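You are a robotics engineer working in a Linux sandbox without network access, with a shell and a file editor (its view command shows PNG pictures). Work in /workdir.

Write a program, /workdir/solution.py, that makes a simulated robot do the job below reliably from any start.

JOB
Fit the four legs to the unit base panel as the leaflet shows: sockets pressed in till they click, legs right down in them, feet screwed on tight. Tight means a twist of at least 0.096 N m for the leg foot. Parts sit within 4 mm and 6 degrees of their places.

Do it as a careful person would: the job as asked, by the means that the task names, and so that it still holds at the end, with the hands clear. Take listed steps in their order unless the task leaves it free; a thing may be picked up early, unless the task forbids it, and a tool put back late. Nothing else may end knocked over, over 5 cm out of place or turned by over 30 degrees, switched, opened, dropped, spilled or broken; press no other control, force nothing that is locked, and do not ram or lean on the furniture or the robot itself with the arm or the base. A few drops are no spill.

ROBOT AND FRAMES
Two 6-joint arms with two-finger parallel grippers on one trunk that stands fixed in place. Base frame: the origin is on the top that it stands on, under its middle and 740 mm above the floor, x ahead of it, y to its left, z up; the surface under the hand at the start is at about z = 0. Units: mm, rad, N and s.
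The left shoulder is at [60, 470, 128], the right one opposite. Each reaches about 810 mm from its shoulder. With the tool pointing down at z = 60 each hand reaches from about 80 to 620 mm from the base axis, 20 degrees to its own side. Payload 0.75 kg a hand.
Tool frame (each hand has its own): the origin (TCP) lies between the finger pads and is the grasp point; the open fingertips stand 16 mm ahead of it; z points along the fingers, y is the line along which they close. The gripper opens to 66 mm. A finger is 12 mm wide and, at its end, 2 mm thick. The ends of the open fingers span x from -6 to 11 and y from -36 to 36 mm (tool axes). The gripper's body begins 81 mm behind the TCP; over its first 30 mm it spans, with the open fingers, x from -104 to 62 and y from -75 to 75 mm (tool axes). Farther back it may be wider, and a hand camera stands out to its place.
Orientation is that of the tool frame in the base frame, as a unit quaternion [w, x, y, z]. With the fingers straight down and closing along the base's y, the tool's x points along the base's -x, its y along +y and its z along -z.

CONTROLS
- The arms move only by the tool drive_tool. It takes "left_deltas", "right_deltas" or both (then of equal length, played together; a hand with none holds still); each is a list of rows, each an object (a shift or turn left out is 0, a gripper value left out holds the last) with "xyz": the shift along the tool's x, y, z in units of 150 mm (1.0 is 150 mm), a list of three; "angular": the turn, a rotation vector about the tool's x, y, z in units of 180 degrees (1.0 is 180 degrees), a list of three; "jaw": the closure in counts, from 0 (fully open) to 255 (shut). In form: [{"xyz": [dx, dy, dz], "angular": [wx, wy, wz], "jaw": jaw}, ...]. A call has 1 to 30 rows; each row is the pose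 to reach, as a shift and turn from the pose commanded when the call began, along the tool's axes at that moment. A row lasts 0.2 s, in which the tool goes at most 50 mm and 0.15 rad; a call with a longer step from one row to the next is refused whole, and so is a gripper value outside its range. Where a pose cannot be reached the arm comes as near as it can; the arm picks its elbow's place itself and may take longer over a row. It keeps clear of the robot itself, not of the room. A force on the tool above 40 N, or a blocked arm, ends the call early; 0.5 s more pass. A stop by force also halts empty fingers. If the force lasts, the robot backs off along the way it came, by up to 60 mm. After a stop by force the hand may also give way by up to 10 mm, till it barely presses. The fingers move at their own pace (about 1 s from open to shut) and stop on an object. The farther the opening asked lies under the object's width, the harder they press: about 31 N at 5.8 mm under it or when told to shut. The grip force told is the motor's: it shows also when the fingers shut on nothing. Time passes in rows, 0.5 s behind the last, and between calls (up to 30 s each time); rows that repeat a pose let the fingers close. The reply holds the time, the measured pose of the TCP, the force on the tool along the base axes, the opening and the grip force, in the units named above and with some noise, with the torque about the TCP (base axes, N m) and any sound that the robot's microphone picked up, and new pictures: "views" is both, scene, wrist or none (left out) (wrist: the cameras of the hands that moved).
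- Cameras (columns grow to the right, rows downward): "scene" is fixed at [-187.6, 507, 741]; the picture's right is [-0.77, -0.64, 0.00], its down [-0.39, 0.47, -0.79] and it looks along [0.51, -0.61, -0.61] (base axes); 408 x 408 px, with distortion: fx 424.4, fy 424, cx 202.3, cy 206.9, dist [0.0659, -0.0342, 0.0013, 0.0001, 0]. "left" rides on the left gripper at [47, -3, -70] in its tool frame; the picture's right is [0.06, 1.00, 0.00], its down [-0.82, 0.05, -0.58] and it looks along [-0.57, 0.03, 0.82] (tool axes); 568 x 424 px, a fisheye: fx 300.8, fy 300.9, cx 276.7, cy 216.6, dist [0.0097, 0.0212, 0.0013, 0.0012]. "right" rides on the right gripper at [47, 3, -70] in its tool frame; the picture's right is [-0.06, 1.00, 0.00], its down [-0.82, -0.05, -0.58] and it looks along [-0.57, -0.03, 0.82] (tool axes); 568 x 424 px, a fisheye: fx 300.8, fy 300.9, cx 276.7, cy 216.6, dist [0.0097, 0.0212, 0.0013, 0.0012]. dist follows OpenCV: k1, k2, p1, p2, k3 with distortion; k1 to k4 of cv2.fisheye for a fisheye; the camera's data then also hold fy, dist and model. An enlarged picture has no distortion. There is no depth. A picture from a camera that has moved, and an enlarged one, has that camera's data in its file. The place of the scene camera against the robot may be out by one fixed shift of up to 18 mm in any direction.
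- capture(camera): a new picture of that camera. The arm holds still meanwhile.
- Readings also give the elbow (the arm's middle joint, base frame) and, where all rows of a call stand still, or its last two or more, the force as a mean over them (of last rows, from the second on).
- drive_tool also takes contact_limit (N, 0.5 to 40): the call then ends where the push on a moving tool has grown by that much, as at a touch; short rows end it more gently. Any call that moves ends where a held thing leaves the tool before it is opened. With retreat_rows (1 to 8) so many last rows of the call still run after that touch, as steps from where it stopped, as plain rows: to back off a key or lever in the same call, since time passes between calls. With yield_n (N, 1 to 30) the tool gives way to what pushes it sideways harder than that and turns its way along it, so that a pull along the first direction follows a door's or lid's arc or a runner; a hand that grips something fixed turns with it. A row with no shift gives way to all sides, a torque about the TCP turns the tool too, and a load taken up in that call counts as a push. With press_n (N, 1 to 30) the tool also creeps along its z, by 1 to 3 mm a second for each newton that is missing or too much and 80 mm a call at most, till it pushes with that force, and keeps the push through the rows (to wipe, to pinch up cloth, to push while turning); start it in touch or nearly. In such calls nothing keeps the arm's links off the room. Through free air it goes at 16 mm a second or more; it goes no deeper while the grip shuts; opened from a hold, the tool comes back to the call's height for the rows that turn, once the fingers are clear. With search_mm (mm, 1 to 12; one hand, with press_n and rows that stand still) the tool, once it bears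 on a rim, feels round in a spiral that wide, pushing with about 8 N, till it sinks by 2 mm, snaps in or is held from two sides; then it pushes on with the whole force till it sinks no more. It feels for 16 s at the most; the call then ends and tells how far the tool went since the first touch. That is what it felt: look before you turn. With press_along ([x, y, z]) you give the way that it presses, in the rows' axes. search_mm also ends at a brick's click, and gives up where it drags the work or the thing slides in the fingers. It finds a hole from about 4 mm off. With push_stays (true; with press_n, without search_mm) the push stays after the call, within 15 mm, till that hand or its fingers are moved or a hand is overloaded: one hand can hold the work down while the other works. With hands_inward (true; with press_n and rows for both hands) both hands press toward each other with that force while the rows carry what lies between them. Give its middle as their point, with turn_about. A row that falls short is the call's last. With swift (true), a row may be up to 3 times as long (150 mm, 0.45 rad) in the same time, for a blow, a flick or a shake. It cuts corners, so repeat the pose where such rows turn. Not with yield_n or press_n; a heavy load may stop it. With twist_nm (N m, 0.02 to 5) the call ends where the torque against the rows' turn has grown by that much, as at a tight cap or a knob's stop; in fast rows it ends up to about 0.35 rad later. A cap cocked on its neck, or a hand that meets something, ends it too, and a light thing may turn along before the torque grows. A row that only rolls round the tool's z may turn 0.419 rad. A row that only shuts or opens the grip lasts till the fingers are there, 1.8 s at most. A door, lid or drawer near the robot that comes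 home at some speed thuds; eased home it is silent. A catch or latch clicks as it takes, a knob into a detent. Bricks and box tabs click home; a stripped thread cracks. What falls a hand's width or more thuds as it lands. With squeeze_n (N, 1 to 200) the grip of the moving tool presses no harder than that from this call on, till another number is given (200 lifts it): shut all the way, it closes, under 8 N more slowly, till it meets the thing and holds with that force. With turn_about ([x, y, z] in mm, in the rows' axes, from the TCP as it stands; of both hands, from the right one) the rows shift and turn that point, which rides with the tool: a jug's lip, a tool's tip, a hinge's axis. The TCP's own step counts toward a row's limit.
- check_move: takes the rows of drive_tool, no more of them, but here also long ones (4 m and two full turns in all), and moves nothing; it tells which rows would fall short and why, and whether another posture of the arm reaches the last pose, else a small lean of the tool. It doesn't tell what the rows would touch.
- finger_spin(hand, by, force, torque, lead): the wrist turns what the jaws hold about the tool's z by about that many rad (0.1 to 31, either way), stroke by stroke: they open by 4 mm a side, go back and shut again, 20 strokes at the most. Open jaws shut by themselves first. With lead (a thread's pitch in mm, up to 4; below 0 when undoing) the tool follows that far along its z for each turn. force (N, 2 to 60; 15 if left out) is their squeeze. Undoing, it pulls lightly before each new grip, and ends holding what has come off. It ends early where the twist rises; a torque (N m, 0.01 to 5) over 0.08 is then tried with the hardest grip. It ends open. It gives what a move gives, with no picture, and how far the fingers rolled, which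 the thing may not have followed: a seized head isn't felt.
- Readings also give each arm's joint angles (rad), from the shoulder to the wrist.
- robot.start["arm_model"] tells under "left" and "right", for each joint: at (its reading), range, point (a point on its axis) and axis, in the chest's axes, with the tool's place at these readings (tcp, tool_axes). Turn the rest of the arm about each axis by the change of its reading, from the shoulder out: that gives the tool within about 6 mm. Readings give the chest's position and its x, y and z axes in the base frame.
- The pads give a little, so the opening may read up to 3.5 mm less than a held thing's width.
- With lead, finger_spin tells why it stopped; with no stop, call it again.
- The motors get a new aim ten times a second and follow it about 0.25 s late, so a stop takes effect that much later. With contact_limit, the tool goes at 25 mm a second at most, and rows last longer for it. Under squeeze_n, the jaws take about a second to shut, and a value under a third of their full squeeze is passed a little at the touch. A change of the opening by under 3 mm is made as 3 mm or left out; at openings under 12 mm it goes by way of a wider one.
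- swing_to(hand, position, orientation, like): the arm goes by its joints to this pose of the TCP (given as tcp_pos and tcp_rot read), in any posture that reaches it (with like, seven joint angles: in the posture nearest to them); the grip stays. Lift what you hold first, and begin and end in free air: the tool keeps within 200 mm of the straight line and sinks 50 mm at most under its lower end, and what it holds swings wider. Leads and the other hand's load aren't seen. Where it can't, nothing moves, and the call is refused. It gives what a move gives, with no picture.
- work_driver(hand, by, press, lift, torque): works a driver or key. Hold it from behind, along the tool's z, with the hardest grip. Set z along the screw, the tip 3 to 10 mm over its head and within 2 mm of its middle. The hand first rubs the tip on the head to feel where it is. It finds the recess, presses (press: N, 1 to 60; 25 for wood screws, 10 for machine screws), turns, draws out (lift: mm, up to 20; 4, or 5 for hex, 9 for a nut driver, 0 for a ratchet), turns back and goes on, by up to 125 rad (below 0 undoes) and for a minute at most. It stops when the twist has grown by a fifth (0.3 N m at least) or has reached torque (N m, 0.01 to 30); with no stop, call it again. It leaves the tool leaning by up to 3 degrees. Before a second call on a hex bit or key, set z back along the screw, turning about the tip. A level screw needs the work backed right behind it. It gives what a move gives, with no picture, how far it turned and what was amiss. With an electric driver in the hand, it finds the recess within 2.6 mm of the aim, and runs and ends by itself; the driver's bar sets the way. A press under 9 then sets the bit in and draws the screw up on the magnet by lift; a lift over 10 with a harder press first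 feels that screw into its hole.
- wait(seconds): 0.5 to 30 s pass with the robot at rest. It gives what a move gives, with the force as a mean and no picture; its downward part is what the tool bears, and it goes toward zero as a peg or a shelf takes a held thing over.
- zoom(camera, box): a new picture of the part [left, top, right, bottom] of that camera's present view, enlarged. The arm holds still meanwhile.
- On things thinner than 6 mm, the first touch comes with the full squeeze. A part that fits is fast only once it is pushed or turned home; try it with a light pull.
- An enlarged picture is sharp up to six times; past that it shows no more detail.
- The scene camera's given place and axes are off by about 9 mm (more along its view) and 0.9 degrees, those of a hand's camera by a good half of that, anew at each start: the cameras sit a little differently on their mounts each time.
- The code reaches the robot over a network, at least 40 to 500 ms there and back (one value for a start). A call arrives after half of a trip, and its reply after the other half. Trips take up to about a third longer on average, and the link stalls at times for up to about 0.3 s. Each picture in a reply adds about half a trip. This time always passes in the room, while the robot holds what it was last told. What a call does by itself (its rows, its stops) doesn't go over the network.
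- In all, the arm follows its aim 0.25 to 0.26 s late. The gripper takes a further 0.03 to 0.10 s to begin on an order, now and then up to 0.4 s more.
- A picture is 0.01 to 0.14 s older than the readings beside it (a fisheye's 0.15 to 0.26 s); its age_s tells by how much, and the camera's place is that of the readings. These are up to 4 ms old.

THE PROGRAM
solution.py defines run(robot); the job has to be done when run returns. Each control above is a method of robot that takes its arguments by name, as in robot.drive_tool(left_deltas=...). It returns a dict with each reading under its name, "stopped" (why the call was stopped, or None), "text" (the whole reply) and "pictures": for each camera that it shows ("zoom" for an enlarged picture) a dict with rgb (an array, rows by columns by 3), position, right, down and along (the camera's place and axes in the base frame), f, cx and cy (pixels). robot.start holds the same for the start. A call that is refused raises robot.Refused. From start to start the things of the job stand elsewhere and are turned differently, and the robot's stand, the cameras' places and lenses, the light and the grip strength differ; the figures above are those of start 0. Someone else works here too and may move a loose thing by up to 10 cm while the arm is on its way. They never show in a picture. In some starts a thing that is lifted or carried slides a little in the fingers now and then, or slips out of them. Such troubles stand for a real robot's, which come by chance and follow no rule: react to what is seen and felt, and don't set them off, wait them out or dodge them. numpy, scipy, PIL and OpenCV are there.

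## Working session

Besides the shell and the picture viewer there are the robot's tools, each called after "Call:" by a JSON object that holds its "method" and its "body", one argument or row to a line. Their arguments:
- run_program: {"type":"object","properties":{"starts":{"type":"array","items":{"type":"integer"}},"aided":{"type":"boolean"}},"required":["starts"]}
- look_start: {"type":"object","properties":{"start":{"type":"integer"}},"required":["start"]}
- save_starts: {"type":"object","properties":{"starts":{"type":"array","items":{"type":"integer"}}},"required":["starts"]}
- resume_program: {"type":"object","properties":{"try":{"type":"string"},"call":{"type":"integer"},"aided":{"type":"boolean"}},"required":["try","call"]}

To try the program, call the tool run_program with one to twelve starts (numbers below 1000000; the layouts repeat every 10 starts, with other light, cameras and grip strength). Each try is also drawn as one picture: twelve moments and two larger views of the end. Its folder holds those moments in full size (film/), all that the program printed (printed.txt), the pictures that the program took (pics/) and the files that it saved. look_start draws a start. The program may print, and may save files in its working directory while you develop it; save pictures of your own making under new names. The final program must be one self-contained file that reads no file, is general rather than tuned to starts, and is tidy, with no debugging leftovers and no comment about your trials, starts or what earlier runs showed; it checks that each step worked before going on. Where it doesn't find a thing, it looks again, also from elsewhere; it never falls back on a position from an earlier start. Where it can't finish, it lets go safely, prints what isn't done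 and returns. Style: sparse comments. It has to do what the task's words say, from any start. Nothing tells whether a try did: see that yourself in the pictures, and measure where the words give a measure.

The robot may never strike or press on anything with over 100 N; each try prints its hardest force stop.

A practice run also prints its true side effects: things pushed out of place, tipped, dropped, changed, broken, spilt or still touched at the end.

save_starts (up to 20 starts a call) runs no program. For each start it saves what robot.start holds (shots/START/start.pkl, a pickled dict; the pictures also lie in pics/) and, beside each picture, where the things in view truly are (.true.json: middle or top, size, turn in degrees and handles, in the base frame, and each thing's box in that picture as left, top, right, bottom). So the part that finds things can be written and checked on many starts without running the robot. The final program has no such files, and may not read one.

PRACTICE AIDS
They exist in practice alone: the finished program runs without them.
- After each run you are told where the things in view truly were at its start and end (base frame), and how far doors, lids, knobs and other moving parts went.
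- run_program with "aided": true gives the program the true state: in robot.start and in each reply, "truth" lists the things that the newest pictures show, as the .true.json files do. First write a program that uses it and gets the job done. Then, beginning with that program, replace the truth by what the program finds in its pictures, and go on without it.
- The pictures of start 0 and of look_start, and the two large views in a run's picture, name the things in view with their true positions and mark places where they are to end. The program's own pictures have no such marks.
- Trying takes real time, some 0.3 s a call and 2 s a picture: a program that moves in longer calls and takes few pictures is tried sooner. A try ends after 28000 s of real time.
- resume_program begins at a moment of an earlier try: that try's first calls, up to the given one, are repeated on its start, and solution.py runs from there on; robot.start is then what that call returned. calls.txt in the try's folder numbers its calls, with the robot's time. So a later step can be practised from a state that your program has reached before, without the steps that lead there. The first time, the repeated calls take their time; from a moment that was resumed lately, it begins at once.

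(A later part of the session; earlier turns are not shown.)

Call:
{"method": "run_program", "body": {
  "starts": [4210,5321,6432,7543,8654,9765,10876,11987,13098,14209]
}}

```text
start 4210: the program ran to its end; ended at 2137 s after 1254 calls; force stops 1, the hardest at 43 N; side effects: none; picture: runs/043_start4210/film.png
truly, at the start (base frame, mm): unit leg middle [376.0, -496.0, 48.0], turned 143.0 degrees; unit leg middle [270.0, -415.0, 48.0], turned -88.0 degrees; unit leg middle [475.0, -380.0, 48.0], turned -103.0 degrees; unit leg middle [568.0, -394.0, 48.0], turned -180.0 degrees; leg socket middle [439.0, 293.0, 22.0], turned 123.0 degrees; leg foot middle [416.0, -670.0, 21.0], turned -141.0 degrees; leg socket middle [501.0, 120.0, 22.0], turned 113.0 degrees; leg foot middle [149.0, -296.0, 21.0], turned -32.0 degrees; leg socket middle [274.0, 215.0, 22.0], turned -89.0 degrees; leg foot middle [493.0, -486.0, 21.0], turned -34.0 degrees; leg socket middle [338.0, 138.0, 28.0], turned -90.0 degrees; leg foot middle [689.0, -534.0, 21.0], turned 80.0 degrees; unit base panel middle [400.0, -150.0, 9.0], turned -90.0 degrees; leaflet middle [698.0, -135.0, 133.0], turned -89.0 degrees
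truly, at the end (base frame, mm): unit leg middle [316.0, -294.0, 71.0], turned 71.0 degrees; unit leg middle [476.0, -296.0, 71.0], turned 177.0 degrees; unit leg middle [320.0, -13.0, 71.0], turned 56.0 degrees; unit leg middle [480.0, -16.0, 71.0], turned 35.0 degrees; leg socket middle [316.0, -294.0, 28.0], turned 154.0 degrees; leg foot middle [320.0, -13.0, 122.0], turned 58.0 degrees; leg socket middle [480.0, -16.0, 28.0], turned 95.0 degrees; leg foot middle [316.0, -294.0, 122.0], turned -156.0 degrees; leg socket middle [476.0, -296.0, 28.0], turned 16.0 degrees; leg foot middle [476.0, -296.0, 122.0], turned -107.0 degrees; leg socket middle [320.0, -14.0, 28.0], turned -108.0 degrees; leg foot middle [480.0, -16.0, 122.0], turned -30.0 degrees; unit base panel middle [398.0, -155.0, 9.0], turned -91.0 degrees
Trouble: the left arm was stopped: stopped in row 1 (left hand): the force on the tool passed its limit at 43 N (the readings are from after the stop); the commanded pose is now the measured one
All sockets, legs and feet are fitted.

start 5321: the program ran to its end; ended at 1822 s after 1280 calls; force stops 1, the hardest at 40 N; side effects: none; picture: runs/043_start5321/film.png
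truly, at the start (base frame, mm): unit leg middle [252.0, -438.0, 48.0], turned 76.0 degrees; unit leg middle [337.0, -387.0, 48.0], turned -113.0 degrees; unit leg middle [412.0, -398.0, 48.0], turned 125.0 degrees; unit leg middle [453.0, -471.0, 48.0], turned -70.0 degrees; leg socket middle [483.0, 222.0, 22.0], turned -99.0 degrees; leg foot middle [135.0, -345.0, 21.0], turned 62.0 degrees; leg socket middle [483.0, 141.0, 22.0], turned 5.0 degrees; leg foot middle [218.0, -217.0, 21.0], turned 174.0 degrees; leg socket middle [275.0, 213.0, 22.0], turned -97.0 degrees; leg foot middle [551.0, -507.0, 21.0], turned 157.0 degrees; leg socket middle [338.0, 138.0, 28.0], turned -90.0 degrees; leg foot middle [338.0, -520.0, 21.0], turned -51.0 degrees; unit base panel middle [400.0, -150.0, 9.0], turned -90.0 degrees
truly, at the end (base frame, mm): unit leg middle [318.0, -288.0, 71.0], turned 31.0 degrees; unit leg middle [479.0, -9.0, 71.0], turned -111.0 degrees; unit leg middle [319.0, -8.0, 71.0], turned -76.0 degrees; unit leg middle [478.0, -289.0, 71.0], turned -159.0 degrees; leg socket middle [479.0, -9.0, 28.0], turned -153.0 degrees; leg foot middle [318.0, -288.0, 122.0], turned -23.0 degrees; leg socket middle [478.0, -289.0, 28.0], turned -76.0 degrees; leg foot middle [478.0, -289.0, 122.0], turned 39.0 degrees; leg socket middle [318.0, -288.0, 28.0], turned -3.0 degrees; leg foot middle [479.0, -9.0, 122.0], turned 168.0 degrees; leg socket middle [319.0, -8.0, 28.0], turned -106.0 degrees; leg foot middle [319.0, -8.0, 122.0], turned 125.0 degrees; unit base panel middle [398.0, -149.0, 9.0], turned -90.0 degrees
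Trouble: the right arm was stopped: stopped in row 5 (right hand): the force on the tool passed its limit at 40 N (the readings are from after the stop); the commanded pose is now the measured one
All sockets, legs and feet are fitted.

start 6432: the program ran to its end; ended at 1929 s after 1233 calls; force stops 0; side effects: none; picture: runs/043_start6432/film.png
truly, at the start (base frame, mm): unit leg middle [227.0, -431.0, 48.0], turned -118.0 degrees; unit leg middle [355.0, -399.0, 48.0], turned 173.0 degrees; unit leg middle [426.0, -377.0, 48.0], turned -100.0 degrees; unit leg middle [604.0, -337.0, 48.0], turned -77.0 degrees; leg socket middle [422.0, 222.0, 28.0], turned -90.0 degrees; leg foot middle [203.0, -580.0, 21.0], turned 84.0 degrees; leg socket middle [422.0, 138.0, 28.0], turned -90.0 degrees; leg foot middle [139.0, -276.0, 21.0], turned -113.0 degrees; leg socket middle [192.0, 240.0, 22.0], turned -131.0 degrees; leg foot middle [459.0, -480.0, 21.0], turned 156.0 degrees; leg socket middle [338.0, 138.0, 28.0], turned -90.0 degrees; leg foot middle [434.0, -619.0, 21.0], turned -167.0 degrees; unit base panel middle [400.0, -150.0, 9.0], turned -90.0 degrees
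truly, at the end (base frame, mm): unit leg middle [318.0, -296.0, 71.0], turned 6.0 degrees; unit leg middle [327.0, -15.0, 71.0], turned -30.0 degrees; unit leg middle [478.0, -301.0, 71.0], turned 160.0 degrees; unit leg middle [487.0, -20.0, 71.0], turned 140.0 degrees; leg socket middle [487.0, -21.0, 28.0], turned -119.0 degrees; leg foot middle [318.0, -296.0, 122.0], turned 29.0 degrees; leg socket middle [327.0, -16.0, 28.0], turned -115.0 degrees; leg foot middle [478.0, -301.0, 122.0], turned 4.0 degrees; leg socket middle [318.0, -295.0, 28.0], turned -12.0 degrees; leg foot middle [487.0, -20.0, 122.0], turned 164.0 degrees; leg socket middle [478.0, -301.0, 28.0], turned 114.0 degrees; leg foot middle [327.0, -15.0, 122.0], turned 20.0 degrees; unit base panel middle [402.0, -158.0, 9.0], turned -92.0 degrees
Trouble: the fingers missed the foot
All sockets, legs and feet are fitted.

start 7543: the program ran to its end; ended at 1744 s after 1151 calls; force stops 0; side effects: none; picture: runs/043_start7543/film.png
truly, at the start (base frame, mm): unit leg middle [165.0, -298.0, 48.0], turned -123.0 degrees; unit leg middle [380.0, -447.0, 48.0], turned -68.0 degrees; unit leg middle [415.0, -386.0, 48.0], turned 92.0 degrees; unit leg middle [490.0, -405.0, 48.0], turned -150.0 degrees; leg socket middle [528.0, 110.0, 22.0], turned 168.0 degrees; leg foot middle [198.0, -459.0, 21.0], turned 25.0 degrees; leg socket middle [422.0, 138.0, 28.0], turned -90.0 degrees; leg foot middle [705.0, -360.0, 21.0], turned 14.0 degrees; leg socket middle [338.0, 222.0, 28.0], turned -90.0 degrees; leg foot middle [401.0, -577.0, 21.0], turned -80.0 degrees; leg socket middle [338.0, 138.0, 28.0], turned -90.0 degrees; leg foot middle [670.0, -554.0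, 21.0], turned 111.0 degrees; unit base panel middle [400.0, -150.0, 9.0], turned -90.0 degrees
truly, at the end (base frame, mm): unit leg middle [316.0, -293.0, 71.0], turned 122.0 degrees; unit leg middle [480.0, -15.0, 71.0], turned 168.0 degrees; unit leg middle [476.0, -296.0, 71.0], turned -4.0 degrees; unit leg middle [320.0, -13.0, 71.0], turned 3.0 degrees; leg socket middle [480.0, -15.0, 28.0], turned 147.0 degrees; leg foot middle [316.0, -293.0, 122.0], turned 0.0 degrees; leg socket middle [320.0, -13.0, 28.0], turned -115.0 degrees; leg foot middle [476.0, -296.0, 122.0], turned -111.0 degrees; leg socket middle [316.0, -293.0, 28.0], turned 89.0 degrees; leg foot middle [320.0, -13.0, 122.0], turned 103.0 degrees; leg socket middle [476.0, -295.0, 28.0], turned 107.0 degrees; leg foot middle [480.0, -15.0, 122.0], turned 8.0 degrees; unit base panel middle [398.0, -154.0, 9.0], turned -91.0 degrees
All sockets, legs and feet are fitted.

start 8654: the program ran to its end; ended at 1770 s after 1152 calls; force stops 0; side effects: none; picture: runs/043_start8654/film.png
truly, at the start (base frame, mm): unit leg middle [196.0, -270.0, 48.0], turned 128.0 degrees; unit leg middle [323.0, -399.0, 48.0], turned 66.0 degrees; unit leg middle [392.0, -393.0, 48.0], turned -89.0 degrees; unit leg middle [436.0, -444.0, 48.0], turned -97.0 degrees; leg socket middle [476.0, 278.0, 22.0], turned 62.0 degrees; leg foot middle [215.0, -477.0, 21.0], turned -84.0 degrees; leg socket middle [422.0, 138.0, 28.0], turned -90.0 degrees; leg foot middle [435.0, -640.0, 21.0], turned -5.0 degrees; leg socket middle [338.0, 222.0, 28.0], turned -90.0 degrees; leg foot middle [400.0, -537.0, 21.0], turned 0.0 degrees; leg socket middle [316.0, 73.0, 22.0],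 turned 0.0 degrees; leg foot middle [519.0, -511.0, 21.0], turned -135.0 degrees; unit base panel middle [400.0, -150.0, 9.0], turned -90.0 degrees; leaflet middle [649.0, -212.0, 133.0], turned -90.0 degrees
truly, at the end (base frame, mm): unit leg middle [325.0, -13.0, 71.0], turned -32.0 degrees; unit leg middle [486.0, -18.0, 71.0], turned -49.0 degrees; unit leg middle [317.0, -293.0, 71.0], turned -173.0 degrees; unit leg middle [477.0, -298.0, 71.0], turned -169.0 degrees; leg socket middle [477.0, -298.0, 28.0], turned -79.0 degrees; leg foot middle [317.0, -293.0, 122.0], turned -106.0 degrees; leg socket middle [326.0, -13.0, 28.0], turned -117.0 degrees; leg foot middle [486.0, -18.0, 122.0], turned 53.0 degrees; leg socket middle [317.0, -293.0, 28.0], turned 12.0 degrees; leg foot middle [325.0, -13.0, 122.0], turned -90.0 degrees; leg socket middle [486.0, -18.0, 28.0], turned 35.0 degrees; leg foot middle [477.0, -298.0, 122.0], turned 131.0 degrees; unit base panel middle [401.0, -155.0, 9.0], turned -92.0 degrees
All sockets, legs and feet are fitted.

start 9765: the program ran to its end; ended at 1703 s after 1215 calls; force stops 0; side effects: none; picture: runs/043_start9765/film.png
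truly, at the start (base frame, mm): unit leg middle [125.0, -312.0, 48.0], turned 107.0 degrees; unit leg middle [292.0, -416.0, 48.0], turned 36.0 degrees; unit leg middle [436.0, -423.0, 48.0], turned -101.0 degrees; unit leg middle [668.0, -377.0, 48.0], turned 80.0 degrees; leg socket middle [580.0, 241.0, 22.0], turned -153.0 degrees; leg foot middle [238.0, -519.0, 21.0], turned 58.0 degrees; leg socket middle [490.0, 144.0, 22.0], turned 72.0 degrees; leg foot middle [379.0, -631.0, 21.0], turned -54.0 degrees; leg socket middle [458.0, 333.0, 22.0], turned -174.0 degrees; leg foot middle [515.0, -536.0, 21.0], turned 61.0 degrees; leg socket middle [338.0, 138.0, 28.0], turned -90.0 degrees; leg foot middle [750.0, -400.0, 21.0], turned 142.0 degrees; unit base panel middle [400.0, -150.0, 9.0], turned -90.0 degrees
truly, at the end (base frame, mm): unit leg middle [322.0, -291.0, 71.0], turned 175.0 degrees; unit leg middle [322.0, -11.0, 71.0], turned -163.0 degrees; unit leg middle [482.0, -292.0, 71.0], turned 166.0 degrees; unit leg middle [482.0, -11.0, 71.0], turned -40.0 degrees; leg socket middle [322.0, -291.0, 28.0], turned -121.0 degrees; leg foot middle [482.0, -292.0, 122.0], turned 75.0 degrees; leg socket middle [482.0, -11.0, 28.0], turned 35.0 degrees; leg foot middle [481.0, -11.0, 122.0], turned 80.0 degrees; leg socket middle [322.0, -11.0, 28.0], turned 135.0 degrees; leg foot middle [322.0, -11.0, 122.0], turned -118.0 degrees; leg socket middle [482.0, -291.0, 28.0], turned 117.0 degrees; leg foot middle [322.0, -291.0, 122.0], turned 61.0 degrees; unit base panel middle [402.0, -151.0, 9.0], turned -90.0 degrees
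Trouble: a socket is not where it was
All sockets, legs and feet are fitted.

start 10876: the program ran to its end; ended at 1848 s after 1147 calls; force stops 0; side effects: none; picture: runs/043_start10876/film.png
truly, at the start (base frame, mm): unit leg middle [134.0, -322.0, 48.0], turned -169.0 degrees; unit leg middle [350.0, -395.0, 48.0], turned -82.0 degrees; unit leg middle [505.0, -333.0, 48.0], turned 151.0 degrees; unit leg middle [572.0, -308.0, 48.0], turned -151.0 degrees; leg socket middle [445.0, 339.0, 22.0], turned -98.0 degrees; leg foot middle [493.0, -436.0, 21.0], turned 91.0 degrees; leg socket middle [461.0, 129.0, 22.0], turned 169.0 degrees; leg foot middle [217.0, -371.0, 21.0], turned 28.0 degrees; leg socket middle [153.0, 149.0, 22.0], turned -20.0 degrees; leg foot middle [297.0, -518.0, 21.0], turned -110.0 degrees; leg socket middle [266.0, 180.0, 22.0], turned 128.0 degrees; leg foot middle [494.0, -559.0, 21.0], turned -135.0 degrees; unit base panel middle [400.0, -100.0, 9.0], turned -90.0 degrees
truly, at the end (base frame, mm): unit leg middle [306.0, -234.0, 71.0], turned -94.0 degrees; unit leg middle [466.0, 47.0, 71.0], turned 12.0 degrees; unit leg middle [306.0, 47.0, 71.0], turned 87.0 degrees; unit leg middle [467.0, -233.0, 71.0], turned 115.0 degrees; leg socket middle [307.0, -233.0, 28.0], turned -34.0 degrees; leg foot middle [467.0, -233.0, 122.0], turned 11.0 degrees; leg socket middle [467.0, -233.0, 28.0], turned 174.0 degrees; leg foot middle [306.0, -234.0, 122.0], turned -46.0 degrees; leg socket middle [306.0, 47.0, 28.0], turned -9.0 degrees; leg foot middle [466.0, 47.0, 122.0], turned -76.0 degrees; leg socket middle [466.0, 47.0, 28.0], turned -113.0 degrees; leg foot middle [306.0, 47.0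, 122.0], turned -160.0 degrees
All sockets, legs and feet are fitted.

start 11987: the program ran to its end; ended at 1450 s after 1067 calls; force stops 0; side effects: none; picture: runs/043_start11987/film.png
truly, at the start (base frame, mm): unit leg middle [61.0, -328.0, 48.0], turned -172.0 degrees; unit leg middle [269.0, -408.0, 48.0], turned 168.0 degrees; unit leg middle [384.0, -418.0, 48.0], turned -102.0 degrees; unit leg middle [439.0, -407.0, 48.0], turned -96.0 degrees; leg socket middle [372.0, 222.0, 28.0], turned -90.0 degrees; leg foot middle [241.0, -530.0, 21.0], turned 90.0 degrees; leg socket middle [372.0, 138.0, 28.0], turned -90.0 degrees; leg foot middle [152.0, -230.0, 21.0], turned -56.0 degrees; leg socket middle [164.0, 198.0, 22.0], turned 167.0 degrees; leg foot middle [487.0, -497.0, 21.0], turned -47.0 degrees; leg socket middle [288.0, 138.0, 28.0], turned -90.0 degrees; leg foot middle [350.0, -642.0, 21.0], turned 95.0 degrees; unit base panel middle [350.0, -150.0, 9.0], turned -90.0 degrees; leaflet middle [634.0, -107.0, 133.0], turned -95.0 degrees
truly, at the end (base frame, mm): unit leg middle [266.0, -286.0, 71.0], turned 24.0 degrees; unit leg middle [427.0, -287.0, 71.0], turned 65.0 degrees; unit leg middle [428.0, -7.0, 71.0], turned 151.0 degrees; unit leg middle [268.0, -6.0, 71.0], turned -145.0 degrees; leg socket middle [269.0, -6.0, 28.0], turned -119.0 degrees; leg foot middle [266.0, -286.0, 122.0], turned 46.0 degrees; leg socket middle [429.0, -7.0, 28.0], turned -105.0 degrees; leg foot middle [268.0, -6.0, 122.0], turned -166.0 degrees; leg socket middle [266.0, -286.0, 28.0], turned -76.0 degrees; leg foot middle [427.0, -287.0, 122.0], turned -118.0 degrees; leg socket middle [426.0, -287.0,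 28.0], turned 3.0 degrees; leg foot middle [428.0, -7.0, 122.0], turned 167.0 degrees; unit base panel middle [347.0, -146.0, 9.0], turned -90.0 degrees
All sockets, legs and feet are fitted.

start 13098: the program ran to its end; ended at 1606 s after 1190 calls; force stops 0; side effects: none; picture: runs/043_start13098/film.png
truly, at the start (base frame, mm): unit leg middle [215.0, -415.0, 48.0], turned -108.0 degrees; unit leg middle [367.0, -423.0, 48.0], turned -151.0 degrees; unit leg middle [435.0, -379.0, 48.0], turned -87.0 degrees; unit leg middle [520.0, -400.0, 48.0], turned -100.0 degrees; leg socket middle [425.0, 283.0, 23.0], turned 25.0 degrees; leg foot middle [233.0, -506.0, 21.0], turned -119.0 degrees; leg socket middle [486.0, 182.0, 22.0], turned -68.0 degrees; leg foot middle [576.0, -613.0, 21.0], turned -146.0 degrees; leg socket middle [271.0, 225.0, 22.0], turned -172.0 degrees; leg foot middle [480.0, -520.0, 21.0], turned -7.0 degrees; leg socket middle [338.0, 138.0, 28.0], turned -90.0 degrees; leg foot middle [221.0, -599.0, 21.0], turned 70.0 degrees; unit base panel middle [400.0, -150.0, 9.0], turned -90.0 degrees
truly, at the end (base frame, mm): unit leg middle [319.0, -288.0, 71.0], turned -49.0 degrees; unit leg middle [483.0, -10.0, 71.0], turned 63.0 degrees; unit leg middle [479.0, -290.0, 71.0], turned 178.0 degrees; unit leg middle [323.0, -8.0, 71.0], turned 60.0 degrees; leg socket middle [479.0, -290.0, 28.0], turned -141.0 degrees; leg foot middle [319.0, -288.0, 122.0], turned -179.0 degrees; leg socket middle [483.0, -10.0, 28.0], turned -109.0 degrees; leg foot middle [323.0, -8.0, 122.0], turned 42.0 degrees; leg socket middle [319.0, -288.0, 28.0], turned -62.0 degrees; leg foot middle [483.0, -10.0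, 122.0], turned -13.0 degrees; leg socket middle [323.0, -8.0, 28.0], turned -113.0 degrees; leg foot middle [479.0, -290.0, 122.0], turned 17.0 degrees; unit base panel middle [401.0, -149.0, 9.0], turned -91.0 degrees
All sockets, legs and feet are fitted.

start 14209: the program ran to its end; ended at 1615 s after 1181 calls; force stops 0; side effects: none; picture: runs/043_start14209/film.png
truly, at the start (base frame, mm): unit leg middle [285.0, -426.0, 48.0], turned -65.0 degrees; unit leg middle [350.0, -430.0, 48.0], turned -62.0 degrees; unit leg middle [433.0, -450.0, 48.0], turned 100.0 degrees; unit leg middle [420.0, -389.0, 48.0], turned -63.0 degrees; leg socket middle [424.0, 291.0, 22.0], turned -125.0 degrees; leg foot middle [211.0, -461.0, 21.0], turned 87.0 degrees; leg socket middle [491.0, 138.0, 22.0], turned -7.0 degrees; leg foot middle [156.0, -269.0, 21.0], turned 154.0 degrees; leg socket middle [227.0, 113.0, 22.0], turned 84.0 degrees; leg foot middle [531.0, -490.0, 21.0], turned -36.0 degrees; leg socket middle [338.0, 138.0, 28.0], turned -90.0 degrees; leg foot middle [705.0, -453.0, 21.0], turned 65.0 degrees; unit base panel middle [400.0, -150.0, 9.0], turned -90.0 degrees; leaflet middle [661.0, -162.0, 133.0], turned -92.0 degrees
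truly, at the end (base frame, mm): unit leg middle [319.0, -10.0, 71.0], turned 92.0 degrees; unit leg middle [479.0, -10.0, 71.0], turned -171.0 degrees; unit leg middle [318.0, -290.0, 71.0], turned -155.0 degrees; leg foot middle [478.0, -291.0, 122.0], turned 79.0 degrees; leg socket middle [318.0, -290.0, 28.0], turned -74.0 degrees; leg foot middle [479.0, -10.0, 122.0], turned 94.0 degrees; leg socket middle [479.0, -11.0, 28.0], turned 50.0 degrees; leg foot middle [319.0, -10.0, 122.0], turned 130.0 degrees; leg socket middle [319.0, -10.0, 28.0], turned -107.0 degrees; leg foot middle [318.0, -290.0, 122.0], turned -46.0 degrees; unit base panel middle [399.0, -150.0, 9.0], turned -90.0 degrees
All sockets, legs and feet are fitted.
```

```bash
cd /workdir && for s in 4210 5321; do echo == $s; n=$(grep -n swing_to runs/043_start$s/calls.txt | cut -d: -f1 | tr '\n' ' '); echo $n; k=$(echo $n | awk '{print $3}'); sed -n "$((k-22)),$((k+1))p" runs/043_start$s/calls.txt | awk '{printf "%s:%s:%s ",$1,$2,substr($4,1,4)}'; echo; done; ls runs/043_start4210/pics | head -8; ls runs/043_start4210/pics | wc -l
```

```text
== 4210
1 3 247 730 902 1047 1192
225:366.4:driv 226:367.9:driv 227:369.5:driv 228:372.8:driv 229:376.1:driv 230:377.4:driv 231:379.6:driv 232:380.7:driv 233:381.1:zoom 234:386.8:driv 235:393.1:driv 236:394.2:driv 237:394.6:zoom 238:396.7:driv 239:397.8:driv 240:398.9:driv 241:400.0:driv 242:401.1:driv 243:402.2:driv 244:403.4:driv 245:404.6:driv 246:406.7:driv 247:407.9:swin 248:414.0:driv 
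== 5321
1 3 586 756 928 1074 1218
564:742.4:driv 565:743.2:driv 566:744.2:driv 567:745.7:driv 568:750.4:driv 569:751.6:driv 570:753.0:driv 571:754.9:driv 572:760.8:driv 573:761.6:driv 574:761.7:zoom 575:763.3:driv 576:764.2:driv 577:765.1:driv 578:765.9:driv 579:766.8:driv 580:767.6:driv 581:768.5:driv 582:770.0:driv 583:771.6:driv 584:772.6:driv 585:774.5:driv 586:775.4:swin 587:781.7:driv 
000_left.json
000_left.png
000_right.json
000_right.png
000_scene.json
000_scene.png
007_zoom.json
007_zoom.png
374
```

View /workdir/runs/043_start14209/film.png

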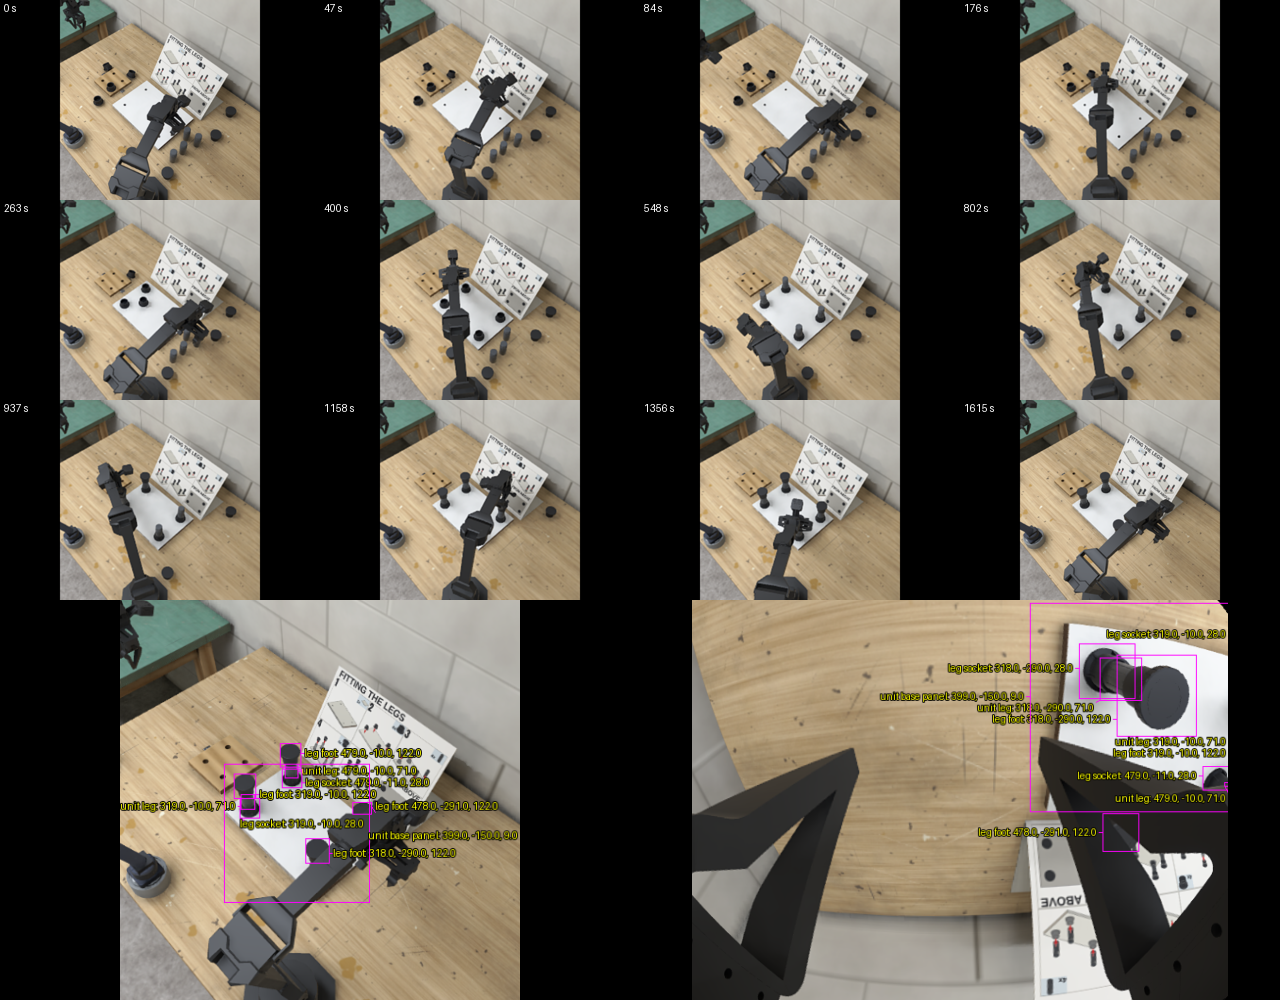

